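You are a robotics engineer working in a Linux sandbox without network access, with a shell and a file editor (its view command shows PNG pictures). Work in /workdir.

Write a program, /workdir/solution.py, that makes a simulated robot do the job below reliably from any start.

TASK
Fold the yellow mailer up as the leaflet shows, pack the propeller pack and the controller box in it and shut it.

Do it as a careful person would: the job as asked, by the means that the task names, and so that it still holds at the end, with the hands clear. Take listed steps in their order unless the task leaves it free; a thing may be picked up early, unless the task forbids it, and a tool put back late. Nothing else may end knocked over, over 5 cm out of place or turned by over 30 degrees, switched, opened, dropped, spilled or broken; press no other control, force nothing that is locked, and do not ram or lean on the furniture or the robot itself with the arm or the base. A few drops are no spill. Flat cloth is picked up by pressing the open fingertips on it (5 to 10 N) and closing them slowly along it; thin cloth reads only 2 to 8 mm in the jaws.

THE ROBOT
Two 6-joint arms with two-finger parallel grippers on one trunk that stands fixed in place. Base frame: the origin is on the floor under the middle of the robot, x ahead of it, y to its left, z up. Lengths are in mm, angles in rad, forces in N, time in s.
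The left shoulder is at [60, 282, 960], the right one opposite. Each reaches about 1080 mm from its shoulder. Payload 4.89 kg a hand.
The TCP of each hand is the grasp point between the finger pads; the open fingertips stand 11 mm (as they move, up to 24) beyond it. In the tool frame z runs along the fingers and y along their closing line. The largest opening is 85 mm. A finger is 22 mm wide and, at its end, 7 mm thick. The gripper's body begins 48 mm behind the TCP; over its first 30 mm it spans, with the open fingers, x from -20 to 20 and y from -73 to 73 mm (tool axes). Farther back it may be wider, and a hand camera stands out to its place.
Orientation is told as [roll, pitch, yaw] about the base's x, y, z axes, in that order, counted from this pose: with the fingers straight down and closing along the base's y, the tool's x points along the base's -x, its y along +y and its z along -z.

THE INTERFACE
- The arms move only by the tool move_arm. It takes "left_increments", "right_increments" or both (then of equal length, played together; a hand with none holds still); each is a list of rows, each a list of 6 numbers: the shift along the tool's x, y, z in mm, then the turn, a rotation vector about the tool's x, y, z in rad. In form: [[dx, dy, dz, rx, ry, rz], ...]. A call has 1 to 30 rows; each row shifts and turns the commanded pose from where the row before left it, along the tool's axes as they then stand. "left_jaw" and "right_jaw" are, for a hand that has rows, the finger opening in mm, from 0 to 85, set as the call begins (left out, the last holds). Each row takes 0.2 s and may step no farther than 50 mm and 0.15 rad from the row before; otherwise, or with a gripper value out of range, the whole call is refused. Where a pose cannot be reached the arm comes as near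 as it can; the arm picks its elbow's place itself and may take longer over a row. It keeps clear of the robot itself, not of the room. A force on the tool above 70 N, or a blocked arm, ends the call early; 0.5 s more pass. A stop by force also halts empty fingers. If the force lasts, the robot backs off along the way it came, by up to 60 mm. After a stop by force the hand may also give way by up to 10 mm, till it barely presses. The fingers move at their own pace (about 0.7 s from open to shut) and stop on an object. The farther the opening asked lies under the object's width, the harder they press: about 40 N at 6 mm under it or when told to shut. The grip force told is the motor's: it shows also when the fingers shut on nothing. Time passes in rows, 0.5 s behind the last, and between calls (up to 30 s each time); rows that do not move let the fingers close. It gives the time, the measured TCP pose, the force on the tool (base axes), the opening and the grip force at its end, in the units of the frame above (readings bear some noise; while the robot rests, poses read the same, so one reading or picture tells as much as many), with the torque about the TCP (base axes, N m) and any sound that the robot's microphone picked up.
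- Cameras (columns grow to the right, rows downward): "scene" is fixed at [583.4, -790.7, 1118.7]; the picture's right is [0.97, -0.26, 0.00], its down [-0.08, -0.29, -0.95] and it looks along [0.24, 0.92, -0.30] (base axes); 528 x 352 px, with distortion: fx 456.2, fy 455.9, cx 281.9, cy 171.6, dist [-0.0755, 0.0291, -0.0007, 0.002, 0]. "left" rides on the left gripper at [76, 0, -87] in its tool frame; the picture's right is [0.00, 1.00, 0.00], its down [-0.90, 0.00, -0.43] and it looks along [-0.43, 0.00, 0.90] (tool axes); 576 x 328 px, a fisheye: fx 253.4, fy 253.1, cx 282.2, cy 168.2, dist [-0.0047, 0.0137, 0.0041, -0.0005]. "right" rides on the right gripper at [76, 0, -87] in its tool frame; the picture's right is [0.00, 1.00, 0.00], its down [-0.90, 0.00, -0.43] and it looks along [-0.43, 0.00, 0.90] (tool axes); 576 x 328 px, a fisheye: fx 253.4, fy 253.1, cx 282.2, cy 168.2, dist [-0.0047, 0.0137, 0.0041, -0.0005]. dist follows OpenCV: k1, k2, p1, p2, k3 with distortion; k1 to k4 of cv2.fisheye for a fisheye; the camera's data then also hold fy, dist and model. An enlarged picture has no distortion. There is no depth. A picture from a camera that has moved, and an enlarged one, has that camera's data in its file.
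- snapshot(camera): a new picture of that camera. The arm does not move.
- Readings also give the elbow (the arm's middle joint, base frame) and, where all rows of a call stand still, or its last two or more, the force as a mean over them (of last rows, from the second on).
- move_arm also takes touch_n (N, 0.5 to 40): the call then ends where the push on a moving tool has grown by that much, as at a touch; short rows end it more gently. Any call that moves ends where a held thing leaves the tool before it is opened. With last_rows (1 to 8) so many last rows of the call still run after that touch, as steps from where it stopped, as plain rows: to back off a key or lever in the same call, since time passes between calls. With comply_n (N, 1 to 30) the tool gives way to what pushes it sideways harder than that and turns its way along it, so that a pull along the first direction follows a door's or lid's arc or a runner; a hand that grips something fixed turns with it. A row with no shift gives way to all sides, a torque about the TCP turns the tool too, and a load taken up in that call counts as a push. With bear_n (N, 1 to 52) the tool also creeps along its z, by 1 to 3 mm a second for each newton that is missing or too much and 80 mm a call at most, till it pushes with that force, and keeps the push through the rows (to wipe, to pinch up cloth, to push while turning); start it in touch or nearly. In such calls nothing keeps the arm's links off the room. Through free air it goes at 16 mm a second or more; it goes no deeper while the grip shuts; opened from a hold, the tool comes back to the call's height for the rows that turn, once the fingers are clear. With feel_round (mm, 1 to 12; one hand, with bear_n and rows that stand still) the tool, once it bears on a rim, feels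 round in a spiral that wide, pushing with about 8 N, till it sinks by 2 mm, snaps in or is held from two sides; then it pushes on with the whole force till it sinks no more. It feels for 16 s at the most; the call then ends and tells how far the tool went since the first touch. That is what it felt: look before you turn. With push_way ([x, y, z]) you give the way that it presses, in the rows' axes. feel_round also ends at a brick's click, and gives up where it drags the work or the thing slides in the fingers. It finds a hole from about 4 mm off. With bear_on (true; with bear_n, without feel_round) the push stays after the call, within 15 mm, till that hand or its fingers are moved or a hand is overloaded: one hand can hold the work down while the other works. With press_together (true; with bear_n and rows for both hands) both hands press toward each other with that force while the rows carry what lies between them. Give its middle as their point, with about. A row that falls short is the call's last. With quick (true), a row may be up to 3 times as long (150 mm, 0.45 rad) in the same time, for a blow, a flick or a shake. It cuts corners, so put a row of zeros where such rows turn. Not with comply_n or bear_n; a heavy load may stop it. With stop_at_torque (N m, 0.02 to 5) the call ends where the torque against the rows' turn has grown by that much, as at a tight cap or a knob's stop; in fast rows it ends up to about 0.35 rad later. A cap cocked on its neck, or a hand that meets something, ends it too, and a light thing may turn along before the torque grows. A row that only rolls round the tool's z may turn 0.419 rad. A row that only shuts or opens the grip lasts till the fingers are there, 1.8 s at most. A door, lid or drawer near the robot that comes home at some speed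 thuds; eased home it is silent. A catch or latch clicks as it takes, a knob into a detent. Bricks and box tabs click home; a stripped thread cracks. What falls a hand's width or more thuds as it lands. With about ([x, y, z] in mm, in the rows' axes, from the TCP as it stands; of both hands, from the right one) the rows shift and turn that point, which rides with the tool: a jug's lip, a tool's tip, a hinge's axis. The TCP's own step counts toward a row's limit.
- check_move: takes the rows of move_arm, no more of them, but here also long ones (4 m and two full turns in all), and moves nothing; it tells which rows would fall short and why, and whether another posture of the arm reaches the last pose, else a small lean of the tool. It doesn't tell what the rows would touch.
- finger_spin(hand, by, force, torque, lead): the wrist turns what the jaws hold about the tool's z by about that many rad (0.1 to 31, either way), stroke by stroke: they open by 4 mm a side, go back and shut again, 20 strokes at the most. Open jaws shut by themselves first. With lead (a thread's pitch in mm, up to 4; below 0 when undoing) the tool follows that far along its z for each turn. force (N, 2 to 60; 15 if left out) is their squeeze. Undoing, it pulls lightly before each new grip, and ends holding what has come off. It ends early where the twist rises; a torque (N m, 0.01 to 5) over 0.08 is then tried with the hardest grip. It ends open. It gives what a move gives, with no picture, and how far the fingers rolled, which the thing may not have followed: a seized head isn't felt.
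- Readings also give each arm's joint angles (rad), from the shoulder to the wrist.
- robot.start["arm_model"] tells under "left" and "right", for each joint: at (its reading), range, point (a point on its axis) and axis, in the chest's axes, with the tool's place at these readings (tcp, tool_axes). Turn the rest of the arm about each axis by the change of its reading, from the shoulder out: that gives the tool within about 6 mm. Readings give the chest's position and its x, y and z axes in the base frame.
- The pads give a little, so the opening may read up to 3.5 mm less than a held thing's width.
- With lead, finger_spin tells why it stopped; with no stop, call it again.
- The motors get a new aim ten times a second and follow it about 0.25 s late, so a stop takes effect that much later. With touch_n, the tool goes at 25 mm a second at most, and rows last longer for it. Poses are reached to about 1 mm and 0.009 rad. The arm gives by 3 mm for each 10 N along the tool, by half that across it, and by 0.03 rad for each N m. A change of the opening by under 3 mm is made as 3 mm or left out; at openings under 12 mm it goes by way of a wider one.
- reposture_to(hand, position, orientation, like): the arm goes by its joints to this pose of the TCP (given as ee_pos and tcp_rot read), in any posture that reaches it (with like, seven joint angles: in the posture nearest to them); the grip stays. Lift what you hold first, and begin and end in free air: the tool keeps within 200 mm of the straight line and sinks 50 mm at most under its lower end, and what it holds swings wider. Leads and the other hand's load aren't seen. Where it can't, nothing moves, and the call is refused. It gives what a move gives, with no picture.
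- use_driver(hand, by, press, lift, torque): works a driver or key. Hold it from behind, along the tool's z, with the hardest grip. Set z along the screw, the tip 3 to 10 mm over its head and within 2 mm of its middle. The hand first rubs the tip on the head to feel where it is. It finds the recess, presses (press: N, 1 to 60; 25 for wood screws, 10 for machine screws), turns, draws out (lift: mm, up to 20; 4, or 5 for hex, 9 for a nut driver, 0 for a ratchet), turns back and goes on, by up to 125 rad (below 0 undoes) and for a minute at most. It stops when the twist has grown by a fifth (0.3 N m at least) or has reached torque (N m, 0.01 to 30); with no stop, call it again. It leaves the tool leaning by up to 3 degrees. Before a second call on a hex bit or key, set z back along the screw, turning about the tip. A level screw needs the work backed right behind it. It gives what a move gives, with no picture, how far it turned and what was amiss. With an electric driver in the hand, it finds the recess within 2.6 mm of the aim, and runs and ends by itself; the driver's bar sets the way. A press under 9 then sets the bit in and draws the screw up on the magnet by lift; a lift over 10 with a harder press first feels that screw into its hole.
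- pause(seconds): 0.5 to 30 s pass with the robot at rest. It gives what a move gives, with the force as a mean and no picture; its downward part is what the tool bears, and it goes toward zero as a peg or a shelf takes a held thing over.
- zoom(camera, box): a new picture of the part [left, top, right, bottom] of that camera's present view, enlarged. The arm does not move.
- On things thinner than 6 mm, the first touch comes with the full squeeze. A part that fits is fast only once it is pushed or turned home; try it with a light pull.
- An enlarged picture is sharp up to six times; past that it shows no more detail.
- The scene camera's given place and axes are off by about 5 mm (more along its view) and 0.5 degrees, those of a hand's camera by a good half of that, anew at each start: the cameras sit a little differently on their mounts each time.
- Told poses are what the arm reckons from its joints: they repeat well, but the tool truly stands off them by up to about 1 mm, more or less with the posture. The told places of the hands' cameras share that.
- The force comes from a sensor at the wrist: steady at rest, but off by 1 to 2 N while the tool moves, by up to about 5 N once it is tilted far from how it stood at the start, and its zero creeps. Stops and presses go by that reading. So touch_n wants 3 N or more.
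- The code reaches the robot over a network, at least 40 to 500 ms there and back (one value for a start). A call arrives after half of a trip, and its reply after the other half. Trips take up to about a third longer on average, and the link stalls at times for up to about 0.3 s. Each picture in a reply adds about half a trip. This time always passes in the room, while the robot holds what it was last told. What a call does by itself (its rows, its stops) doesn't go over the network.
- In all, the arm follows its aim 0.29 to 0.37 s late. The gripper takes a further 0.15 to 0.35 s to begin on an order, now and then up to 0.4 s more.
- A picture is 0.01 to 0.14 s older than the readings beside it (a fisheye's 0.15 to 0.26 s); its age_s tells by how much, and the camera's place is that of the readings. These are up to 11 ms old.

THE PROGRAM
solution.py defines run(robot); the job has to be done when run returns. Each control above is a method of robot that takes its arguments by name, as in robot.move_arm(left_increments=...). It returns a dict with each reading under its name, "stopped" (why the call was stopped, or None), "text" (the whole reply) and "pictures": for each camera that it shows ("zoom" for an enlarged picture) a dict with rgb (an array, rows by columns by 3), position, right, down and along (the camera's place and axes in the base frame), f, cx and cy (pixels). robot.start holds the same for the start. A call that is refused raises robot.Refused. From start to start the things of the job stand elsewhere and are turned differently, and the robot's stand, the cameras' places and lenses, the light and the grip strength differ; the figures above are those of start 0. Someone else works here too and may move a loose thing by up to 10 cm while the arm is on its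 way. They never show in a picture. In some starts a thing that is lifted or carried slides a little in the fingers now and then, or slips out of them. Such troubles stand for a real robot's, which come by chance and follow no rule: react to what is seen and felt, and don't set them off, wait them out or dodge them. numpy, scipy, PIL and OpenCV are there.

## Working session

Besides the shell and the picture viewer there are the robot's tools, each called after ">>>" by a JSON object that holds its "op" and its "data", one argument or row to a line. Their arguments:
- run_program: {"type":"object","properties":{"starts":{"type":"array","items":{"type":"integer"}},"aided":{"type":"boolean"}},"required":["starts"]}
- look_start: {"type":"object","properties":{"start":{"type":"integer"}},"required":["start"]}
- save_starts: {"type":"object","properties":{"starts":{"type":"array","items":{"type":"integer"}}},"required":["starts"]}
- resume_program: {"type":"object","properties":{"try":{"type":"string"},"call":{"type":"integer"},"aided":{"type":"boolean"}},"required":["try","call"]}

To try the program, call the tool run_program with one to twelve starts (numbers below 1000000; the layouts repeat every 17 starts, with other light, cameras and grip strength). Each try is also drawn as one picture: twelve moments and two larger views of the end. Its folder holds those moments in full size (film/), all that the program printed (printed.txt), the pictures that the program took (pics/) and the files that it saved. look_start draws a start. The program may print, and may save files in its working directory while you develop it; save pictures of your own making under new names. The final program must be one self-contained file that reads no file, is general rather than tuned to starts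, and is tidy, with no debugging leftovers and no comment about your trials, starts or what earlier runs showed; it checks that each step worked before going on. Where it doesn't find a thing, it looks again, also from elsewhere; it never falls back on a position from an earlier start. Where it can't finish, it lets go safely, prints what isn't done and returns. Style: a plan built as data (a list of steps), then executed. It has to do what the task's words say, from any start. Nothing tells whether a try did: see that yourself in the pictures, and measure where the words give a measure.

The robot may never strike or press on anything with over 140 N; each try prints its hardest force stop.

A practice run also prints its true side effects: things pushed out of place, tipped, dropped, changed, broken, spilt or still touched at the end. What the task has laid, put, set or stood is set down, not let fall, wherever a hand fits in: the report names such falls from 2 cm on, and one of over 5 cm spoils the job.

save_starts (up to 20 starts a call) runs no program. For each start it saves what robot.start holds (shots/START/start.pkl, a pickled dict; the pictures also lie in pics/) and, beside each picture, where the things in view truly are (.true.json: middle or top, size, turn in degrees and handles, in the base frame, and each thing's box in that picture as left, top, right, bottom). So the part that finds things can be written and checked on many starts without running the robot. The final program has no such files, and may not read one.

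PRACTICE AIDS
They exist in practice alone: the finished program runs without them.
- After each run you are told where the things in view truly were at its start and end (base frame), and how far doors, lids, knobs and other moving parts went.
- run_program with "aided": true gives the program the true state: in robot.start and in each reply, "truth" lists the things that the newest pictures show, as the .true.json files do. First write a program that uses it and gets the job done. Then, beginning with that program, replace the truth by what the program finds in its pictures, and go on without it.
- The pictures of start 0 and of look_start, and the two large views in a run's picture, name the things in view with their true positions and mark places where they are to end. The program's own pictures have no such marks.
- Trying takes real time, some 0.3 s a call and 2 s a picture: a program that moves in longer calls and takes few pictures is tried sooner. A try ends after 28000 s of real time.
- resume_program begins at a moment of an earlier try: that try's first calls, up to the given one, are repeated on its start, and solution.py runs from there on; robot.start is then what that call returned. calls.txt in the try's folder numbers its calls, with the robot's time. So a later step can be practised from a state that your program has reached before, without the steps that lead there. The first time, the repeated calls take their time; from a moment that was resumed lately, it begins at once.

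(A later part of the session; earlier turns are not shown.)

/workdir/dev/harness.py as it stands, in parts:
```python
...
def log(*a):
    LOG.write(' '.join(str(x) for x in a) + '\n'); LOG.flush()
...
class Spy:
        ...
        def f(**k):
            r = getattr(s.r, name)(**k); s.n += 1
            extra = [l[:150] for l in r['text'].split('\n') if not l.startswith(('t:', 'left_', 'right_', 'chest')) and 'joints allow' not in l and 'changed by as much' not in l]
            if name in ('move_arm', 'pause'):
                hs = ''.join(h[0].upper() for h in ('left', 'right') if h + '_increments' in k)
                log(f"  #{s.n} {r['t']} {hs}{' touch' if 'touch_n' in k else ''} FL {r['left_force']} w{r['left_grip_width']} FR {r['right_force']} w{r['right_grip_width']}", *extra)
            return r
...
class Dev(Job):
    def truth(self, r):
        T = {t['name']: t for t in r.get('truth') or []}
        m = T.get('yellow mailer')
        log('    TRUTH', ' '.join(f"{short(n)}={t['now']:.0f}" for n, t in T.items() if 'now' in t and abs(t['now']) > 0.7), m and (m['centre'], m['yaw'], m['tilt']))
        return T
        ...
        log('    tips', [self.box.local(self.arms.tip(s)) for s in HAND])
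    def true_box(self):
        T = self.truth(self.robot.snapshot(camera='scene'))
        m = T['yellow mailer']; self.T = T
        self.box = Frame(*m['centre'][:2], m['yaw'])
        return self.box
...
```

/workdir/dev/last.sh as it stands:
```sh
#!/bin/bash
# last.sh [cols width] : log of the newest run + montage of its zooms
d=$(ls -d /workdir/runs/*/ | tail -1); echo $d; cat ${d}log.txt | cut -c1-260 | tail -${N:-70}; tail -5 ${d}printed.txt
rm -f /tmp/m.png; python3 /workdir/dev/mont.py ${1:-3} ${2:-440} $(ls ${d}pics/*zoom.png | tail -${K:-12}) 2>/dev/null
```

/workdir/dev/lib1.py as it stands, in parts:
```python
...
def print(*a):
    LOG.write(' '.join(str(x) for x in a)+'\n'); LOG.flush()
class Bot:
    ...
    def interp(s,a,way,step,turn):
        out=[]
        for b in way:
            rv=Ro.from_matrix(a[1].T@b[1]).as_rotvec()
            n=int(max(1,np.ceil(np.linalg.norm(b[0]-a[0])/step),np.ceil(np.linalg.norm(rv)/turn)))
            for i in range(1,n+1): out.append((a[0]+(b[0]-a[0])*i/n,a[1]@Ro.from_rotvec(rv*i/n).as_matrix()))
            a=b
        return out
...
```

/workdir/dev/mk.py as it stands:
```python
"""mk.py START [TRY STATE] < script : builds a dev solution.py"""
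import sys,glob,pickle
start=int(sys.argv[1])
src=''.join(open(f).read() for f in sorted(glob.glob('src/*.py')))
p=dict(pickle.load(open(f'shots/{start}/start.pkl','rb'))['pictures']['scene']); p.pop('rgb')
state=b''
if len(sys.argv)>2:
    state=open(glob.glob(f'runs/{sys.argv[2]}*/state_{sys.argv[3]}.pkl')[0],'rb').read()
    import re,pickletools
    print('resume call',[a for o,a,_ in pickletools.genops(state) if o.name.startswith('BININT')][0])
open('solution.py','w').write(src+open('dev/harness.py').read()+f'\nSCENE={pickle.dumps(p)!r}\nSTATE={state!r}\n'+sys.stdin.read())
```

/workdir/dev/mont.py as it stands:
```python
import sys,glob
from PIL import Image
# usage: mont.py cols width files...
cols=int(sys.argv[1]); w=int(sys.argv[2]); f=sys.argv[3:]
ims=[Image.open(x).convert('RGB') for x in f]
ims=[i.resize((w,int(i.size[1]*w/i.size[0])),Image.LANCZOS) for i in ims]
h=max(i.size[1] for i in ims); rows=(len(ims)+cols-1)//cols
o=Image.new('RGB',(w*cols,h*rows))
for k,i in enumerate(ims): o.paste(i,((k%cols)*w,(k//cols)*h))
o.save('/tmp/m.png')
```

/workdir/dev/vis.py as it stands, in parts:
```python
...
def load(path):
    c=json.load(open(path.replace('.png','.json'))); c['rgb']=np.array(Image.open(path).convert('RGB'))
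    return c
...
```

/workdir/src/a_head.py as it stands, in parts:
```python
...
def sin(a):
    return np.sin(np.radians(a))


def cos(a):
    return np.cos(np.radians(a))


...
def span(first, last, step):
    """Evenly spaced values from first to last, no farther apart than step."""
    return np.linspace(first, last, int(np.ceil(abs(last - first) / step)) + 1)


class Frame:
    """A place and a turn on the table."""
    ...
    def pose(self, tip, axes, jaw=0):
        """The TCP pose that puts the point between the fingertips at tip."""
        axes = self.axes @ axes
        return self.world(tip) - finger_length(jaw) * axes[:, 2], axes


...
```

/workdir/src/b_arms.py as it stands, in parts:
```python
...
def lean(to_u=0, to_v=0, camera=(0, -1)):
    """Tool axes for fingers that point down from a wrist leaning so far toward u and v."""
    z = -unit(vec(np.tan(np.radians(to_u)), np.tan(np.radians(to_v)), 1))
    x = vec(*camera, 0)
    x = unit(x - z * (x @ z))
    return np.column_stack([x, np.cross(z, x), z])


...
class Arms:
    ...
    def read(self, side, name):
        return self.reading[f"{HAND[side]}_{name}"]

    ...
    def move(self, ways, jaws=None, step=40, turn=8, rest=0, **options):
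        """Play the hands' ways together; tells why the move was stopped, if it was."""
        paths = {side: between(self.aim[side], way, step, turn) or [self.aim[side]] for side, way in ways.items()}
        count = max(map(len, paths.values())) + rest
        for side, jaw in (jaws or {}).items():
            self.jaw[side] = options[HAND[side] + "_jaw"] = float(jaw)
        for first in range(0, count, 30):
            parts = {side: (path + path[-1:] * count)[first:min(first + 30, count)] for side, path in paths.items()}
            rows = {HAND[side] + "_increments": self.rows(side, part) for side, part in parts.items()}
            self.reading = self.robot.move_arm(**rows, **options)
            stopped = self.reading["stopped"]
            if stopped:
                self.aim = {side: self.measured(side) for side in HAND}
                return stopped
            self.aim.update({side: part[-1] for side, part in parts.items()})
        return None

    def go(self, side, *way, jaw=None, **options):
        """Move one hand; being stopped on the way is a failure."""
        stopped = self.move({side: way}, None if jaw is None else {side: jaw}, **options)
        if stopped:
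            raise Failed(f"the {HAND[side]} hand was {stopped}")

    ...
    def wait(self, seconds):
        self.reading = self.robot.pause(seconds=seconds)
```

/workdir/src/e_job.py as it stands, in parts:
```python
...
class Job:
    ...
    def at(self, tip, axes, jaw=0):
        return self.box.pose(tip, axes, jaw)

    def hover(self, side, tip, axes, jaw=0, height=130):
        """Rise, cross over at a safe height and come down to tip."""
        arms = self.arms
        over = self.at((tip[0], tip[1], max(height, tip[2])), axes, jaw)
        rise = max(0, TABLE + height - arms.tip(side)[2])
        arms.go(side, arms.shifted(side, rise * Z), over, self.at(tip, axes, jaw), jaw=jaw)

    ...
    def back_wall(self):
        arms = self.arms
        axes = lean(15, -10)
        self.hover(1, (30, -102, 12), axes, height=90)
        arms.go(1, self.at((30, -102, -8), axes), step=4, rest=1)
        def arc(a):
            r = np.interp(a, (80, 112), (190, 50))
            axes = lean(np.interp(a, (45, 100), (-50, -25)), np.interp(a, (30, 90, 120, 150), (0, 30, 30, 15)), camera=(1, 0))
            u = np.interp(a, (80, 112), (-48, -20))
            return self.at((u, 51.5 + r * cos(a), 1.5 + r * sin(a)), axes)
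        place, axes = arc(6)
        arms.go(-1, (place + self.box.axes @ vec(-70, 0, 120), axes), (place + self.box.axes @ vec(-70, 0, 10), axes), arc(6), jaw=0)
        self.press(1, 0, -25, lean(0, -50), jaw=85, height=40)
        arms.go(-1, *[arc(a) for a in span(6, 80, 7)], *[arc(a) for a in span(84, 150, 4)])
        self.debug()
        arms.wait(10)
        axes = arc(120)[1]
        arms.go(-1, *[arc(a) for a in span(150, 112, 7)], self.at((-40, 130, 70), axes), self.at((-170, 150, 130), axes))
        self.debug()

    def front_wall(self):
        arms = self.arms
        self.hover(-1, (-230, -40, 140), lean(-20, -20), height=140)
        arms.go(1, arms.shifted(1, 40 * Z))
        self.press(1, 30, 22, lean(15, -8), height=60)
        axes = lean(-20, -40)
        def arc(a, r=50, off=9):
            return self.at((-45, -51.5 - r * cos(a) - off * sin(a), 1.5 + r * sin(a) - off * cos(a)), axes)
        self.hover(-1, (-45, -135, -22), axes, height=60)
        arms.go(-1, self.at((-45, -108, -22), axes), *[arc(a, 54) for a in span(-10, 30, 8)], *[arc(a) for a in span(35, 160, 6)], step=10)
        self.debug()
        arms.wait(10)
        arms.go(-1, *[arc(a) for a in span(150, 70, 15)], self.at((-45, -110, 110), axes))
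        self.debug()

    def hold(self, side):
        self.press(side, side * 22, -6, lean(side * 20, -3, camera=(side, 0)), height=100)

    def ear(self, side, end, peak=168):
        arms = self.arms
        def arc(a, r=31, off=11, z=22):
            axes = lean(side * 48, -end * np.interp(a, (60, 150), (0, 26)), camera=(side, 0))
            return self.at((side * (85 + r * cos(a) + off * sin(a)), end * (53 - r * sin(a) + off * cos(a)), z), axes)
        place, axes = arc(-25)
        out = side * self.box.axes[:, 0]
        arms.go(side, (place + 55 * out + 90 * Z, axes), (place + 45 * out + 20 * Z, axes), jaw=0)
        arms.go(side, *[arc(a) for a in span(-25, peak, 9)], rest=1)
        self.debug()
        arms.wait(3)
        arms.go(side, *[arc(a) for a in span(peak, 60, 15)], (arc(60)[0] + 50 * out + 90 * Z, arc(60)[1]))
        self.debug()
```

View /tmp/m.png

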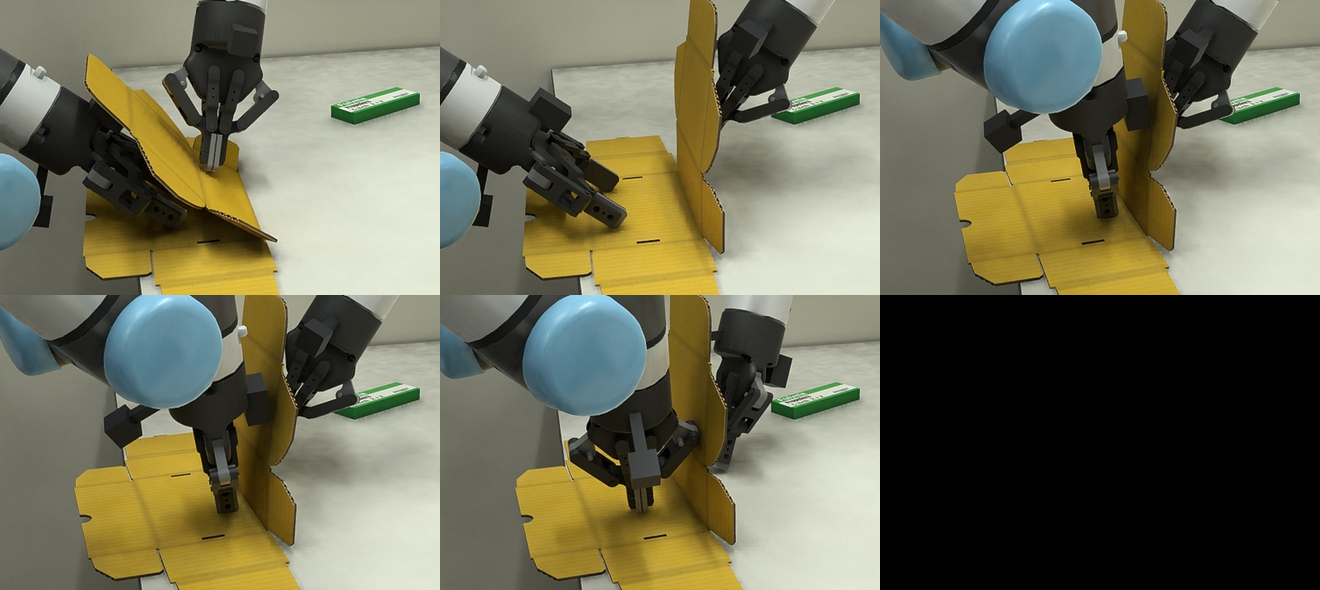

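```bash
cd /workdir; cat > dev/kin.py <<'E'
import pickle, numpy as np
from scipy.spatial.transform import Rotation
class Arm:
    def __init__(s, start, hand):
        st = pickle.load(open(f'/workdir/shots/{start}/start.pkl', 'rb'))
        m = st['arm_model'][hand]; s.m = m
        s.chest = np.array(st['chest position'], float)
        J = m['joints']; s.q0 = np.array([j['at'] for j in J]); s.range = np.array([j['range'] for j in J])
        s.P = np.array([j['point'] for j in J], float) + s.chest; s.A = np.array([j['axis'] for j in J], float)
        s.free = [i for i in range(len(J)) if s.range[i, 1] - s.range[i, 0] > 0.1]
        s.tcp = np.array(m['tcp'], float) + s.chest; s.R = np.array(m['tool_axes'], float).T
    def fk(s, q):
        R = np.eye(3); t = np.zeros(3); P = []; A = []
        for i in range(len(q)):
            P.append(R @ s.P[i] + t); A.append(R @ s.A[i])
            r = Rotation.from_rotvec(s.A[i] * (q[i] - s.q0[i])).as_matrix()
            t = R @ (s.P[i] - r @ s.P[i]) + t; R = R @ r
        return R @ s.tcp + t, R @ s.R, np.array(P), np.array(A)
    def ik(s, pose, q=None, n=60):
        q = s.q0.copy() if q is None else q.copy()
        for _ in range(n):
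            p, R, P, A = s.fk(q)
            e = np.r_[(pose[0] - p) / 300, Rotation.from_matrix(pose[1] @ R.T).as_rotvec()]
            if np.linalg.norm(e) < 1e-4: break
            Jm = np.vstack([np.cross(A, p - P).T / 300, A.T])[:, s.free]
            d = Jm.T @ np.linalg.solve(Jm @ Jm.T + 1e-3 * np.eye(6), e)
            q[s.free] += d * min(1, 0.3 / np.abs(d).max()); q = np.clip(q, s.range[:, 0], s.range[:, 1])
        return q, np.linalg.norm(e) * 300
E
python3 - <<'E'
import pickle,numpy as np
st=pickle.load(open('/workdir/shots/0/start.pkl','rb'))
print([k for k in st])
for h in ('left','right'):
    m=st['arm_model'][h]
    print(h,{k:v for k,v in m.items() if k!='joints'})
    for j in m['joints']: print('  ',j)
for i in range(17):
    s=pickle.load(open(f'/workdir/shots/{i}/start.pkl','rb')); print(i,s['chest position'],s['chest axes'][0],end=' | ')
E
```

```text
['stopped', 'text', 't', 'left_ee_pos', 'left_tcp_rot', 'left_force', 'left_wrist_torque', 'left_grip_width', 'left_gripper_force', 'left_joint angles', 'left_elbow', 'right_ee_pos', 'right_tcp_rot', 'right_force', 'right_wrist_torque', 'right_grip_width', 'right_gripper_force', 'right_joint angles', 'right_elbow', 'chest position', 'chest axes', 'pictures', 'arm_model']
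left {'at': [-0.00314, 0.04835, 0.0, 1.74166, 1.79088, 1.57045, -0.00297], 'range': [[-2.96706, 2.96706], [-1.65806, 1.95477], [0.0, 0.0], [0.03491, 2.86234], [-1.15192, 4.76475], [-2.96706, 2.96706], [-3.05433, 3.05433]], 'point': [[60.0, 420.0, 0.0], [60.4, 282.0, 0.0], [60.4, 282.0, 0.0], [80.6, 413.1, 424.5], [463.2, 414.2, 339.3], [463.6, 287.2, 339.3], [563.7, 287.5, 239.4]], 'axis': [[0.0, 0.0, -1.0], [-0.0031, 1.0, 0.0], [0.0, 0.0, 0.0], [-0.0031, 1.0, 0.0], [0.0031, -1.0, 0.0], [1.0, 0.0031, 0.0009], [-0.0009, 0.0003, 1.0]], 'slides': [False, False, False, False, False, False, False], 'tcp': [563.8, 287.5, 97.3], 'tool_axes': [[-1.0, -0.0001, -0.0009], [-0.0001, 1.0, -0.0003], [0.0009, -0.0003, -1.0]]}Traceback (most recent call last):
  File "<stdin>", line 7, in <module>
KeyError: 'joints'
```

```bash
cd /workdir; python3 - <<'E'
s=open('dev/kin.py').read()
a=s.index("        J = m['joints']"); b=s.index("        s.tcp =")
s=s[:a]+'''        s.q0 = np.array(m['at']); s.range = np.array(m['range'])
        s.P = np.array(m['point'], float) + s.chest; s.A = np.array(m['axis'], float)
        s.free = [0, 1, 3, 4, 5, 6]
'''+s[b:]
open('dev/kin.py','w').write(s)
E
cat > /tmp/t.py <<'E'
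import sys; sys.path.insert(0,'/workdir/dev')
exec(open('/workdir/src/a_head.py').read()+open('/workdir/src/b_arms.py').read())
from kin import *
np.set_printoptions(precision=2,suppress=True,linewidth=200)
for i in range(17):
    s=pickle.load(open(f'/workdir/shots/{i}/start.pkl','rb')); print(i,s['chest position'],s['arm_model']['left']['point'][0],end=' | ')
print()
L=Arm(0,'left')
for edge in (600,650):
  box=Frame(edge+70,40,-90)
  def arc(a):
    r = np.interp(a, (80, 112), (190, 50))
    axes = lean(np.interp(a, (45, 100), (-50, -25)), np.interp(a, (30, 90, 120, 150), (0, 30, 30, 15)), camera=(1, 0))
    u = np.interp(a, (80, 112), (-48, -20))
    return box.pose((u, 51.5 + r * cos(a), 1.5 + r * sin(a)), axes)
  q=None
  for a in (6,30,50,70,90,100,112,130,150):
    q,e=L.ik(arc(a),q); print(edge,a,q,round(e,1))
E
python3 /tmp/t.py
```

```text
0 [-0.0, 0.2, 959.9] [60.0, 420.0, 0.0] | 1 [0.1, -0.0, 960.0] [60.0, 420.0, 0.0] | 2 [0.0, 0.0, 960.2] [60.0, 420.0, 0.0] | 3 [-0.0, -0.1, 959.9] [60.0, 420.0, 0.0] | 4 [-0.1, -0.2, 959.9] [60.0, 420.0, 0.0] | 5 [-0.1, 0.1, 960.1] [60.0, 420.0, 0.0] | 6 [-0.0, 0.0, 960.1] [60.0, 420.0, 0.0] | 7 [-0.1, -0.2, 960.1] [60.0, 420.0, 0.0] | 8 [0.1, -0.0, 959.9] [60.0, 420.0, 0.0] | 9 [0.0, -0.0, 960.1] [60.0, 420.0, 0.0] | 10 [-0.1, -0.3, 960.2] [60.0, 420.0, 0.0] | 11 [0.1, -0.1, 960.1] [60.0, 420.0, 0.0] | 12 [-0.1, -0.1, 960.0] [60.0, 420.0, 0.0] | 13 [-0.1, 0.1, 959.9] [60.0, 420.0, 0.0] | 14 [-0.0, 0.1, 960.0] [60.0, 420.0, 0.0] | 15 [-0.0, 0.2, 960.1] [60.0, 420.0, 0.0] | 16 [-0.1, -0.0, 959.9] [60.0, 420.0, 0.0] | 
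600 6 [-0.01  1.2   0.    0.82  2.01  0.7   1.56] 0.0
600 30 [-0.01  1.04  0.    0.95  1.98  0.7   1.56] 0.0
600 50 [0.   0.94 0.   0.94 1.71 0.74 1.58] 0.0
600 70 [0.05 0.87 0.   0.88 1.44 0.91 1.63] 0.0
600 90 [0.11 0.88 0.   0.89 1.3  1.06 1.68] 0.0
600 100 [0.15 0.89 0.   0.97 1.4  1.12 1.71] 0.0
600 112 [0.16 0.95 0.   1.01 1.51 1.11 1.73] 0.0
600 130 [0.16 0.87 0.   1.19 1.7  1.11 1.74] 0.0
600 150 [0.17 0.78 0.   1.42 2.02 1.11 1.75] 0.0
650 6 [-0.01  1.4   0.    0.41  1.8   0.7   1.56] 0.0
650 30 [-0.01  1.2   0.    0.63  1.81  0.7   1.56] 0.0
650 50 [0.   1.1  0.   0.62 1.55 0.74 1.58] 0.0
650 70 [0.05 1.05 0.   0.54 1.28 0.91 1.62] 0.0
650 90 [0.11 1.05 0.   0.57 1.15 1.06 1.68] 0.0
650 100 [0.14 1.05 0.   0.68 1.26 1.12 1.71] 0.0
650 112 [0.15 1.09 0.   0.73 1.36 1.11 1.72] 0.0
650 130 [0.15 0.99 0.   0.96 1.58 1.11 1.73] 0.0
650 150 [0.16 0.88 0.   1.23 1.92 1.11 1.74] 0.0
```

```bash
cd /workdir; sed -n 15,30p runs/016_start0/calls.txt | cut -c1-250; python3 dev/mk.py 0 016 back <<'E'
def script(j):
    r=j.robot.start
    log(r['text'])
    for d in ([0,0,-40,0,0,0],[40,0,0,0,0,0],[-40,0,0,0,0,0],[0,40,0,0,0,0],[0,-40,0,0,0,0]):
        log(d, j.robot.check_move(left_increments=[d])['text'])
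    log(j.robot.pause(seconds=0.5)['text'])
E
```

```text
15 34.7 s move_arm
16 37.2 s move_arm
17 44.3 s move_arm
18 44.7 s zoom
19 55.7 s pause
20 59.2 s move_arm
21 59.5 s zoom
22 61.0 s move_arm
23 62.3 s move_arm
24 65.2 s move_arm
25 67.6 s move_arm
26 69.0 s move_arm
27 71.5 s move_arm
28 73.7 s move_arm
29 74.1 s zoom
30 85.1 s pause
resume call 21
```

>>> {"op": "resume_program", "data": {
  "try": "016_start0",
  "call": 21
}}

```text
start 0: the program ran to its end; ended at 63 s after 6 calls; force stops 0; side effects: mailer is still touched; mailer lid is still touched; picture: runs/017_start0/film.png
truly, at the start (base frame, mm): yellow mailer middle [730.0, -10.0, 752.0], turned -122.0 degrees; propeller pack middle [948.0, 307.0, 758.0], turned 28.0 degrees; yellow mailer inside top [733.0, -12.0, 753.0], turned -122.0 degrees; controller box middle [778.0, -283.0, 759.0], turned 90.0 degrees; yellow mailer right inner wall middle [629.0, -170.0, 752.0], turned to -0.0 degrees (shut 90.0, open 0.0); yellow mailer right wall top middle [647.0, -141.0, 752.0], turned to -0.0 degrees (shut 90.0, open 0.0); yellow mailer right front ear middle [603.0, -57.0, 752.0], turned to -0.0 degrees (shut 90.0, open 0.0); yellow mailer right outer wall middle [666.0, -111.0, 752.0], turned to 0.0 degrees (shut 90.0, open 0.0); yellow mailer left front ear middle [718.0, 125.0, 752.0], turned to -0.0 degrees (shut 90.0, open 0.0); yellow mailer right back ear middle [741.0, -144.0, 752.0], turned to -0.0 degrees (shut 90.0, open 0.0); yellow mailer front wall middle [660.0, 34.0, 752.0], turned to -0.0 degrees (shut 90.0, open 0.0); yellow mailer left wall top middle [812.0, 121.0, 752.0], turned to -0.0 degrees (shut 90.0, open 0.0); yellow mailer left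 inner wall middle [830.0, 150.0, 752.0], turned to -0.0 degrees (shut 90.0, open 0.0); yellow mailer left outer wall middle [794.0, 92.0, 752.0], turned to 0.0 degrees (shut 90.0, open 0.0); yellow mailer right lid wing middle [815.0, -182.0, 752.0], turned to -0.0 degrees (shut 90.0, open 0.0)
truly, at the end (base frame, mm): yellow mailer middle [668.0, 39.0, 751.0], turned -92.0 degrees; propeller pack middle [948.0, 307.0, 758.0], turned 28.0 degrees; yellow mailer inside top [672.0, 39.0, 753.0], turned -92.0 degrees; controller box middle [778.0, -283.0, 759.0], turned 90.0 degrees; yellow mailer lid middle [727.0, 37.0, 864.0], turned to -6.6 degrees (shut 90.0, open 0.0); yellow mailer front wall middle [585.0, 41.0, 752.0], turned to 1.3 degrees (shut 90.0, open 0.0); yellow mailer back wall middle [720.0, 37.0, 783.0], turned to 88.8 degrees (shut 90.0, open 0.0); yellow mailer left lid wing middle [730.0, 137.0, 864.0], turned to 0.2 degrees (shut 90.0, open 0.0); yellow mailer left back ear middle [728.0, 144.0, 781.0], turned to -13.4 degrees (shut 90.0, open 0.0); yellow mailer tuck flap middle [737.0, 37.0, 941.0], turned to 1.2 degrees (shut 90.0, open 0.0); yellow mailer left front ear middle [589.0, 149.0, 752.0], turned to 0.0 degrees (shut 90.0, open 0.0); yellow mailer right front ear middle [583.0, -66.0, 752.0], turned to 0.1 degrees (shut 90.0, open 0.0); yellow mailer left outer wall middle [671.0, 159.0, 751.0], turned to 0.0 degrees (shut 90.0, open 0.0); yellow mailer right outer wall middle [664.0, -81.0, 751.0], turned to 0.0 degrees (shut 90.0, open 0.0); yellow mailer right lid wing middle [724.0, -63.0, 864.0], turned to -0.0 degrees (shut 90.0, open 0.0); yellow mailer right back ear middle [722.0, -70.0, 781.0], turned to -13.4 degrees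 (shut 90.0, open 0.0)
truly, parts that move: yellow mailer right inner wall turns from 90 (shut) to 0 (open) degrees: -0 at the start, -0 to -0 on the way, 0 at the end; yellow mailer right wall top turns from 90 (shut) to 0 (open) degrees: -0 at the start, -0 to -0 on the way, 0 at the end; yellow mailer right front ear turns from 90 (shut) to 0 (open) degrees: -0 at the start, -0 to 0.1 on the way, 0.1 at the end; yellow mailer right outer wall turns from 90 (shut) to 0 (open) degrees: 0 at the start, 0 to 0.5 on the way, 0 at the end; yellow mailer left front ear turns from 90 (shut) to 0 (open) degrees: -0 at the start, -0 to -0 on the way, 0 at the end; yellow mailer right back ear turns from 90 (shut) to 0 (open) degrees: -0 at the start, -27.9 to -0 on the way, -13.4 at the end; yellow mailer front wall turns from 90 (shut) to 0 (open) degrees: -0 at the start, -2.8 to 4.4 on the way, 1.3 at the end; yellow mailer left wall top turns from 90 (shut) to 0 (open) degrees: -0 at the start, -0 to -0 on the way, 0 at the end
```

```bash
cd /workdir; cat runs/017*/log.txt | cut -c1-400
```

```text
2.28 times; it has an f, cx and cy of its own
[0, 0, -40, 0, 0, 0] left hand would fall short: row 1 (row 1: joint 3 at its end (1 is at the shoulder); short by 37.0 mm and 0.0 rad; no clear posture reaches the last pose from here; it does with the tool turned by [-0.209, -0.454, 0.175] rad about the base axes)
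[40, 0, 0, 0, 0, 0] every row is in reach
[-40, 0, 0, 0, 0, 0] every row is in reach
[0, 40, 0, 0, 0, 0] every row is in reach
[0, -40, 0, 0, 0, 0] left hand would fall short: row 1 (row 1: joint 3 at its end (1 is at the shoulder); short by 38.0 mm and 0.0 rad; no clear posture reaches the last pose from here; it does with the tool turned by [-0.209, -0.454, 0.175] rad about the base axes)
  #27 63.0  FL [-0.1, -0.9, -1.3] w0.0 FR [-0.5, -3.2, 29.4] w85.7
t: 63.0
left_ee_pos: [748.4, 66.5, 825.8]
left_tcp_rot: [0.55, 0.328, 1.148]
left_force: [-0.1, -0.9, -1.3]
left_mean force: [-0.12, -0.79, -1.01]
left_wrist_torque: [0.06, 0.1, -0.05]
left_grip_width: 0.0
left_gripper_force: 32.5
left_joint angles: [0.244, 1.401, 0.0, 0.049, 0.841, 1.393, 1.243]
left_elbow: [465.1, 312.0, 1030.8]
right_ee_pos: [637.5, 39.6, 767.5]
right_tcp_rot: [0.0, -0.888, -0.023]
right_force: [-0.5, -3.2, 29.4]
right_mean force: [-0.28, -3.24, 29.37]
right_wrist_torque: [-0.22, 0.13, 0.15]
right_grip_width: 85.7
right_gripper_force: 0.1
right_joint angles: [0.649, 0.962, 0.0, 1.73, 3.457, 2.073, 0.464]
right_elbow: [332.9, -204.1, 1203.0]
chest position: [-0.5, 0.1, 959.9]
chest axes: [[1.0, 0.0, 0.0006], [0.0, 1.0, 0.0001], [-0.0006, -0.0001, 1.0]]
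```

```bash
cd /workdir; cat > /tmp/t.py <<'E'
import sys; sys.path.insert(0,'/workdir/dev')
exec(open('/workdir/src/a_head.py').read()+open('/workdir/src/b_arms.py').read())
from kin import *
np.set_printoptions(precision=3,suppress=True,linewidth=200)
L=Arm(0,'left'); R=Arm(0,'right')
for A,q,p,r in ((L,[0.244, 1.401, 0.0, 0.049, 0.841, 1.393, 1.243],[748.4, 66.5, 825.8],[0.55, 0.328, 1.148]),(R,[0.649, 0.962, 0.0, 1.73, 3.457, 2.073, 0.464],[637.5, 39.6, 767.5],[0.0, -0.888, -0.023])):
    a,b,_,_=A.fk(np.array(q)); print(a,p); print(b); print(Rotation.from_euler('xyz',r).as_matrix()@np.diag([-1.,1,-1]))
box=Frame(670,39,-91)
print(box.pose((-28,64,57),lean(-25,30,camera=(1,0))))
E
python3 /tmp/t.py; grep -n "def lean" -A6 src/b_arms.py
```

```text
[748.617  66.483 826.297] [748.4, 66.5, 825.8]
[[-0.389 -0.709 -0.589]
 [-0.864  0.503 -0.036]
 [ 0.321  0.495 -0.807]]
[[-0.388 -0.708 -0.589]
 [-0.863  0.503 -0.036]
 [ 0.322  0.495 -0.807]]
[637.429  40.289 766.061] [637.5, 39.6, 767.5]
[[-0.632  0.021  0.774]
 [ 0.013  1.    -0.017]
 [-0.775 -0.001 -0.632]]
[[-0.631  0.023  0.776]
 [ 0.015  1.    -0.018]
 [-0.776  0.    -0.631]]
(array([745.688,  74.613, 826.147]), array([[ 0.171, -0.866, -0.47 ],
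       [-0.93 ,  0.015, -0.366],
       [ 0.324,  0.5  , -0.803]]))
8:def lean(to_u=0, to_v=0, camera=(0, -1)):
9-    """Tool axes for fingers that point down from a wrist leaning so far toward u and v."""
10-    z = -unit(vec(np.tan(np.radians(to_u)), np.tan(np.radians(to_v)), 1))
11-    x = vec(*camera, 0)
12-    x = unit(x - z * (x @ z))
13-    return np.column_stack([x, np.cross(z, x), z])
14-
```

```bash
cd /workdir; python3 - <<'E'
s=open('src/b_arms.py').read()
s=s.replace('''            stopped = self.reading["stopped"]
''','''            stopped = self.reading["stopped"] or ("out of reach" in self.reading["text"] and "out of reach")
''')
open('src/b_arms.py','w').write(s)
s=open('src/e_job.py').read()
s=s.replace("axes = arc(120)[1]\n","axes = lean(-25, 30, camera=(1, 0))\n").replace("span(84, 150, 4)","span(84, 149, 4)").replace("span(150, 112, 7)","span(149, 112, 7)")
s=s.replace("arc(-25)","arc(-32)").replace("span(-25, peak, 9)","span(-32, peak, 9)")
open('src/e_job.py','w').write(s)
E
cat > dev/dry.py <<'E'
"""dry.py [edge y] < script : kinematics-only run of a script; reports reach and wrist margins per call"""
import sys, glob; sys.path.insert(0, '/workdir/dev')
exec(''.join(open(f).read() for f in sorted(glob.glob('/workdir/src/*.py'))))
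from kin import Arm
import inspect
np.set_printoptions(precision=2, suppress=True, linewidth=200)
def log(*a): pass
class Fake:
    class Refused(Exception): pass
    def __init__(s):
        s.arm = {h: Arm(0, h) for h in ('left', 'right')}; s.q = {h: a.q0 for h, a in s.arm.items()}
        s.pose = {h: a.fk(a.q0)[:2] for h, a in s.arm.items()}; s.jaw = dict(left=85, right=85); s.start = s.reply(); s.rows = 0
    def reply(s):
        r = dict(stopped=None, text='')
        for h, (p, R) in s.pose.items():
            r[h + '_ee_pos'] = p; r[h + '_tcp_rot'] = Rotation.from_matrix(R @ np.diag([-1., 1, -1])).as_euler('xyz')
            r[h + '_grip_width'] = s.jaw[h]; r[h + '_force'] = [0, 0, 30]; r[h + '_joint angles'] = s.q[h]
        return r
    def pause(s, **k): return s.reply()
    def move_arm(s, **k):
        where = [f'{f.function}:{f.lineno}' for f in inspect.stack()[2:6] if f.function not in ('go', 'move', '<module>', 'script')]
        for h in s.arm:
            s.jaw[h] = k.get(h + '_jaw', s.jaw[h]); Q = []; E = 0
            for row in k.get(h + '_increments', []):
                assert np.linalg.norm(row[:3]) <= 50 and np.linalg.norm(row[3:]) <= 0.15
                p, R = s.pose[h]; s.pose[h] = (p + R @ row[:3], R @ Rotation.from_rotvec(row[3:]).as_matrix())
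                s.q[h], e = s.arm[h].ik(s.pose[h], s.q[h]); Q.append(s.q[h]); E = max(E, e)
            if Q:
                Q = np.array(Q); s.rows += len(Q); el, w2, w3 = Q[:, 3].min(), np.abs(np.sin(Q[:, 5])).min(), np.abs(Q[:, 6]).max()
                if E > 0.5 or el < 0.45 or w2 < 0.35 or w3 > 2.8: print(h, where, f'err {E:.0f} elbow {el:.2f} sinw2 {w2:.2f} w3 {w3:.2f}')
        return s.reply()
class Dry(Job):
    def debug(s, *a, **k): pass
    def save(s, *a): pass
exec(sys.stdin.read())
for edge, y in [(600, 40), (650, 40)] if len(sys.argv) < 2 else [tuple(map(float, a.split(','))) for a in sys.argv[1:]]:
    j = Dry(Fake()); j.edge = edge; j.box = Frame(edge + 70, y, -90); j.look = j.true_box = lambda *a, **k: j.box
    print('edge', edge, 'y', y); script(j); print(' rows', j.robot.rows)
E
cat > /tmp/s.py <<'E'
def script(j):
    j.back_wall(); j.save('back')
    j.front_wall(); j.save('front')
    j.hover(-1, (-230, -40, 140), lean(-20, -20), height=140)
    j.hold(1)
    j.ear(-1, 1)
    j.ear(-1, -1); j.save('ears1')
E
python3 dev/dry.py < /tmp/s.py; python3 dev/mk.py 0 015 aligned < /tmp/s.py
```

```text
edge 600 y 40
left ['back_wall:240'] err 0 elbow 0.14 sinw2 0.89 w3 1.75
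left ['hover:180', 'front_wall:245'] err 9 elbow 0.03 sinw2 0.93 w3 1.55
 rows 306
edge 650 y 40
left ['back_wall:234'] err 0 elbow 0.40 sinw2 0.64 w3 1.56
left ['back_wall:236'] err 0 elbow 0.41 sinw2 0.64 w3 1.74
left ['back_wall:240'] err 824 elbow 0.03 sinw2 0.80 w3 1.74
left ['hover:180', 'front_wall:245'] err 937 elbow 0.03 sinw2 0.85 w3 1.60
left ['hover:180', 'front_wall:251'] err 671 elbow 2.48 sinw2 0.93 w3 0.47
left ['front_wall:252'] err 473 elbow 2.35 sinw2 0.99 w3 0.47
left ['front_wall:252'] err 472 elbow 2.34 sinw2 0.99 w3 0.41
left ['front_wall:255'] err 474 elbow 2.36 sinw2 0.99 w3 0.46
left ['hover:180'] err 671 elbow 2.67 sinw2 0.93 w3 0.46
left ['ear:268'] err 787 elbow 2.47 sinw2 0.67 w3 1.79
left ['ear:269'] err 738 elbow 2.22 sinw2 0.67 w3 1.73
left ['ear:272'] err 778 elbow 2.22 sinw2 0.67 w3 1.81
left ['ear:268'] err 772 elbow 2.76 sinw2 0.68 w3 1.86
left ['ear:269'] err 844 elbow 2.63 sinw2 0.67 w3 1.78
left ['ear:272'] err 843 elbow 2.63 sinw2 0.67 w3 1.84
 rows 306
resume call 11
```

```bash
cd /workdir; python3 - <<'E'
s=open('src/e_job.py').read()
a=s.index("        axes = lean(-25, 30, camera=(1, 0))\n"); b=s.index("        self.debug()\n\n    def front_wall")
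s=s[:a]+'''        axes = lean(-35, 15, camera=(1, 0))
        arms.go(-1, *[arc(a) for a in span(149, 120, 7)], self.at((-35, 75, 60), axes), self.at((-70, 105, 60), axes), self.at((-190, 105, 70), axes))
'''+s[b:]
s=s.replace('''        self.hover(-1, (-230, -40, 140), lean(-20, -20), height=140)
''','''        arms.go(-1, self.at((-230, -40, 100), lean(-20, -20)))
''')
open('src/e_job.py','w').write(s)
E
python3 dev/dry.py < /tmp/s.py; python3 dev/mk.py 0 015 aligned < /tmp/s.py
```

```text
edge 600 y 40
 rows 304
edge 650 y 40
left ['back_wall:234'] err 0 elbow 0.40 sinw2 0.64 w3 1.56
left ['back_wall:236'] err 0 elbow 0.41 sinw2 0.64 w3 1.74
 rows 304
resume call 11
```

>>> {"op": "resume_program", "data": {
  "try": "015_start0",
  "call": 11,
  "aided": true
}}

```text
start 0: the program ran to its end; ended at 143 s after 36 calls; force stops 0; side effects: mailer is still touched; picture: runs/018_start0/film.png
truly, at the start (base frame, mm): yellow mailer middle [730.0, -10.0, 752.0], turned -122.0 degrees; propeller pack middle [948.0, 307.0, 758.0], turned 28.0 degrees; yellow mailer inside top [733.0, -12.0, 753.0], turned -122.0 degrees; controller box middle [778.0, -283.0, 759.0], turned 90.0 degrees; yellow mailer right inner wall middle [629.0, -170.0, 752.0], turned to -0.0 degrees (shut 90.0, open 0.0); yellow mailer right wall top middle [647.0, -141.0, 752.0], turned to -0.0 degrees (shut 90.0, open 0.0); yellow mailer right front ear middle [603.0, -57.0, 752.0], turned to -0.0 degrees (shut 90.0, open 0.0); yellow mailer right outer wall middle [666.0, -111.0, 752.0], turned to 0.0 degrees (shut 90.0, open 0.0); yellow mailer left front ear middle [718.0, 125.0, 752.0], turned to -0.0 degrees (shut 90.0, open 0.0); yellow mailer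 right back ear middle [741.0, -144.0, 752.0], turned to -0.0 degrees (shut 90.0, open 0.0); yellow mailer front wall middle [660.0, 34.0, 752.0], turned to -0.0 degrees (shut 90.0, open 0.0); yellow mailer left wall top middle [812.0, 121.0, 752.0], turned to -0.0 degrees (shut 90.0, open 0.0); yellow mailer left inner wall middle [830.0, 150.0, 752.0], turned to -0.0 degrees (shut 90.0, open 0.0); yellow mailer left outer wall middle [794.0, 92.0, 752.0], turned to 0.0 degrees (shut 90.0, open 0.0); yellow mailer right lid wing middle [815.0, -182.0, 752.0], turned to -0.0 degrees (shut 90.0, open 0.0)
truly, at the end (base frame, mm): yellow mailer middle [671.0, 34.0, 751.0], turned -94.0 degrees; propeller pack middle [948.0, 307.0, 758.0], turned 28.0 degrees; yellow mailer inside top [675.0, 34.0, 753.0], turned -94.0 degrees; controller box middle [778.0, -283.0, 759.0], turned 90.0 degrees; yellow mailer front wall middle [611.0, 39.0, 782.0], turned to 74.6 degrees (shut 90.0, open 0.0); yellow mailer back wall middle [728.0, 30.0, 783.0], turned to 80.0 degrees (shut 90.0, open 0.0); yellow mailer right outer wall middle [662.0, -86.0, 752.0], turned to 0.0 degrees (shut 90.0, open 0.0); yellow mailer right front ear middle [599.0, -68.0, 779.0], turned to -13.2 degrees (shut 90.0, open 0.0); yellow mailer right back ear middle [724.0, -77.0, 780.0], turned to -12.4 degrees (shut 90.0, open 0.0); yellow mailer left front ear middle [639.0, 121.0, 786.0], turned to 91.8 degrees (shut 90.0, open 0.0); yellow mailer lid middle [747.0, 28.0, 861.0], turned to -6.4 degrees (shut 90.0, open 0.0); yellow mailer left back ear middle [712.0, 119.0, 785.0], turned to 83.5 degrees (shut 90.0, open 0.0); yellow mailer right wall top middle [659.0, -120.0, 752.0], turned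 to 0.0 degrees (shut 90.0, open 0.0); yellow mailer left inner wall middle [685.0, 222.0, 752.0], turned to 0.0 degrees (shut 90.0, open 0.0); yellow mailer left wall top middle [682.0, 189.0, 752.0], turned to 0.0 degrees (shut 90.0, open 0.0); yellow mailer right lid wing middle [740.0, -71.0, 861.0], turned to -0.0 degrees (shut 90.0, open 0.0)
truly, parts that move: yellow mailer right inner wall turns from 90 (shut) to 0 (open) degrees: -0 at the start, -0 to -0 on the way, 0 at the end; yellow mailer right wall top turns from 90 (shut) to 0 (open) degrees: -0 at the start, -0 to -0 on the way, 0 at the end; yellow mailer right front ear turns from 90 (shut) to 0 (open) degrees: -0 at the start, -27.9 to 0.1 on the way, -13.2 at the end; yellow mailer right outer wall turns from 90 (shut) to 0 (open) degrees: 0 at the start, 0 to 0.5 on the way, 0 at the end; yellow mailer left front ear turns from 90 (shut) to 0 (open) degrees: -0 at the start, -27.9 to 157.4 on the way, 91.8 at the end; yellow mailer right back ear turns from 90 (shut) to 0 (open) degrees: -0 at the start, -26.7 to -0 on the way, -12.4 at the end; yellow mailer front wall turns from 90 (shut) to 0 (open) degrees: -0 at the start, -2.8 to 147.1 on the way, 74.6 at the end; yellow mailer left wall top turns from 90 (shut) to 0 (open) degrees: -0 at the start, -0 to -0 on the way, 0 at the end
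```

```bash
cd /workdir; dev/last.sh 3 440
```

```text
/workdir/runs/018_start0/
  #12 24.8 R FL [-0.3, -1.5, -0.7] w0.0 FR [0.1, 0.0, 0.5] w0.0
  #13 27.1 R FL [-0.5, -1.6, -0.4] w0.0 FR [0.8, 0.1, 3.7] w0.0
  #14 31.8 L FL [-0.5, -3.3, 0.3] w0.0 FR [0.9, 0.7, 3.2] w0.0
  #15 34.7 R FL [0.0, -3.1, -0.6] w0.0 FR [1.1, -0.9, 6.4] w85.7
  #16 37.2 R FL [-0.5, -1.2, -0.8] w0.0 FR [0.2, -4.3, 29.2] w85.7
  #17 44.3 L FL [9.9, -3.4, 15.9] w0.0 FR [0.2, -3.7, 28.8] w85.7
    TRUTH BW=144 FW=1 LID=-15 LBE=-21 RBE=-21 TF=1 ([668.0, 39.0, 751.0], -92.0, 0)
    tips [array([-19.7,  13.6,  35.3]), array([  0. , -24.2,  11.1])]
  #19 55.7  FL [9.2, -2.7, 12.5] w0.0 FR [-0.6, -3.6, 29.0] w85.7
  #20 59.8 L FL [-0.3, -2.0, -0.1] w0.0 FR [-0.8, -4.6, 29.4] w85.7
    TRUTH FW=1 BW=85 LBE=-12 LID=-5 RBE=-12 ([668.0, 39.0, 751.0], -92.0, 0)
    tips [array([-189.7,  104.3,   70.1]), array([ -0.2, -24.4,  11. ])]
SAVED back at call 21
  #22 64.9 L FL [-0.4, -1.3, 0.6] w0.0 FR [-0.3, -3.6, 29.6] w85.7
  #23 66.2 R FL [-0.8, -1.7, 0.2] w0.0 FR [0.5, -0.9, 0.8] w85.2
  #24 69.0 R FL [-0.8, -1.7, 0.3] w0.0 FR [1.1, 0.1, 0.3] w0.0
  #25 71.5 R FL [-0.5, -1.5, -0.1] w0.0 FR [-5.3, -2.8, 23.7] w0.0
  #26 74.5 L FL [0.0, 0.2, 0.1] w0.0 FR [-5.0, -2.3, 23.8] w0.0
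  #27 81.6 L FL [-8.5, -0.5, 6.4] w0.0 FR [2.2, 0.2, 21.9] w0.0
  #28 82.9 L FL [-11.2, -0.2, 10.3] w0.0 FR [2.7, 0.2, 21.8] w0.0
    TRUTH BW=84 FW=146 LFE=-27 RBE=-12 RFE=-27 LID=-5 LBE=-12 ([670.0, 40.0, 751.0], -93.0, 0)
    tips [array([-44.5,  -9.4,  31.5]), array([29.1, 24.6,  4. ])]
  #30 94.3  FL [-9.3, -0.3, 9.1] w0.0 FR [2.9, -0.2, 21.3] w0.0
  #31 97.2 L FL [-0.1, -0.5, -0.1] w0.0 FR [1.8, -1.0, 22.7] w0.0
    TRUTH BW=84 RBE=-12 FW=88 LID=-5 RFE=-13 LFE=-13 LBE=-12 ([670.0, 40.0, 751.0], -93.0, 0)
    tips [array([ -44.8, -109.2,  109.6]), array([29.1, 24.8,  4. ])]
SAVED front at call 32
  #33 100.4 L FL [-1.1, -1.6, -1.0] w0.0 FR [0.8, -1.1, 22.3] w0.0
  #34 105.0 R FL [-0.8, -1.5, -0.6] w0.0 FR [0.1, 0.6, 0.2] w0.0
  #35 107.5 R FL [-0.6, -1.3, -0.6] w0.0 FR [-8.3, -2.7, 29.0] w0.0
  #36 111.3 L FL [0.3, -1.8, 0.0] w0.0 FR [-7.8, -2.6, 29.3] w0.0
  #37 117.6 L FL [-0.1, -1.6, 1.0] w0.0 FR [-6.5, -9.8, 29.1] w0.0
    TRUTH LBE=144 FW=87 BW=80 LFE=-13 RFE=-13 RBE=-12 LID=-6 ([670.0, 33.0, 751.0], -94.0, 0)
    tips [array([-56.6,  36.5,  22.7]), array([24.9, -4.2,  6.1])]
  #39 122.1  FL [0.1, -1.2, 0.8] w0.0 FR [-6.5, -9.4, 29.1] w0.0
  #40 125.8 L FL [0.1, -2.2, -0.7] w0.0 FR [-6.3, -9.8, 29.0] w0.0
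    TRUTH FW=87 BW=80 RFE=-13 RBE=-12 LID=-6 LBE=84 ([670.0, 34.0, 751.0], -94.0, 0)
    tips [array([-159.8,   32.4,  113.1]), array([24.6, -4. ,  6.1])]
  #42 128.4 L FL [0.0, -2.3, 0.2] w0.0 FR [-5.6, -8.9, 28.7] w0.0
  #43 134.7 L FL [1.1, -1.6, 0.6] w0.0 FR [-4.9, -7.8, 28.7] w0.0
    TRUTH LFE=157 FW=75 BW=80 LBE=84 RFE=-13 RBE=-12 LID=-6 ([671.0, 34.0, 751.0], -94.0, 0)
    tips [array([-57. , -34.7,  22.8]), array([24.3, -4. ,  6. ])]
  #45 139.2  FL [1.3, -2.1, 0.7] w0.0 FR [-4.7, -7.5, 28.7] w0.0
  #46 142.7 L FL [-0.9, -2.5, -0.4] w0.0 FR [-4.6, -8.0, 28.3] w0.0
    TRUTH FW=75 BW=80 RFE=-13 RBE=-12 LFE=92 LID=-6 LBE=84 ([671.0, 34.0, 751.0], -94.0, 0)
    tips [array([-159.8,  -31.1,  112.3]), array([24.2, -3.9,  6. ])]
SAVED ears1 at call 47
```

View /tmp/m.png

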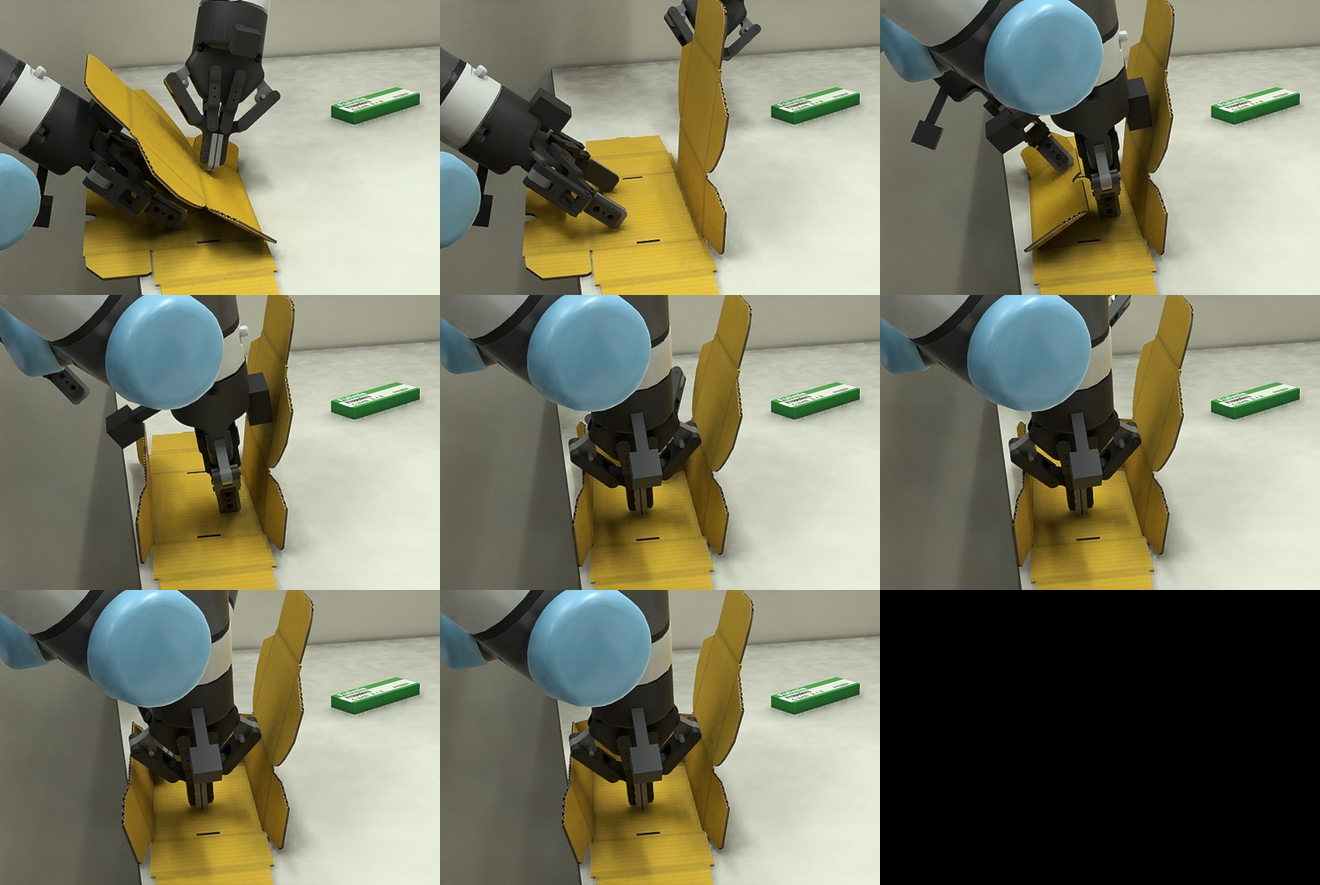

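```bash
cd /workdir; python3 - <<'E'
s=open('dev/harness.py').read()
s=s.replace('''    def true_box(self):''','''    def angles(self):
        p = self.robot.zoom(camera='scene', box=[0, 0, 528, 352]); self.T = self.truth(p)
    def trace(self, side, way, labels=None):
        rob = self.arms.robot; self.arms.robot = rob.r; out = []
        for i, p in enumerate(way):
            self.arms.go(side, p); rob.n += 1
            out.append(f"{labels[i] if labels is not None else i:.0f}:" + ','.join(f'{x:.0f}' for x in np.array(self.arms.read(side, 'force')) @ self.box.axes))
        self.arms.robot = rob; log('    trace uvz', ' '.join(out))
    def true_box(self):''')
open('dev/harness.py','w').write(s)
s=open('dev/dry.py').read()
s=s.replace("    def save(s, *a): pass","    def save(s, *a): pass\n    def angles(s): pass\n    def trace(s, side, way, labels=None): s.arms.go(side, *way)")
open('dev/dry.py','w').write(s)
E
cat > /tmp/s.py <<'E'
def script(j):
    arms=j.arms
    j.true_box()
    j.hover(-1, (-230, -40, 140), lean(-20, -20), height=140)
    j.hold(1)
    side=-1
    for end in (1,-1):
        def arc(a, r=35, off=10, z=15):
            axes = lean(side * 48, -end * np.interp(a, (60, 150), (0, 30)), camera=(side, 0))
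            return j.at((side * (85 + r * cos(a) + off * sin(a)), end * (52.5 - r * sin(a) + off * cos(a)), z), axes)
        place, axes = arc(-32)
        out = side * j.box.axes[:, 0]
        arms.go(side, (place + 55 * out + 90 * Z, axes), (place + 45 * out + 20 * Z, axes), jaw=0)
        A=span(-32,168,10)
        j.trace(side,[arc(a) for a in A],A)
        j.angles()
        arms.wait(3)
        arms.go(side, *[arc(a) for a in span(168, 60, 15)], (arc(60)[0] + 50 * out + 90 * Z, arc(60)[1]))
        j.angles()
    axes=lean(-20,-30)
    j.hover(-1,(-50,-90,50),axes)
    for v in (-64,-60,-56):
        arms.go(-1,j.at((-50,v,50),axes),step=6,rest=1); j.angles()
        arms.go(-1,j.at((-50,-85,50),axes),step=10); j.angles()
    j.save('ears1')
E
python3 dev/dry.py < /tmp/s.py; python3 dev/mk.py 0 018 front < /tmp/s.py
```

```text
edge 600 y 40
 rows 158
edge 650 y 40
 rows 159
resume call 32
```

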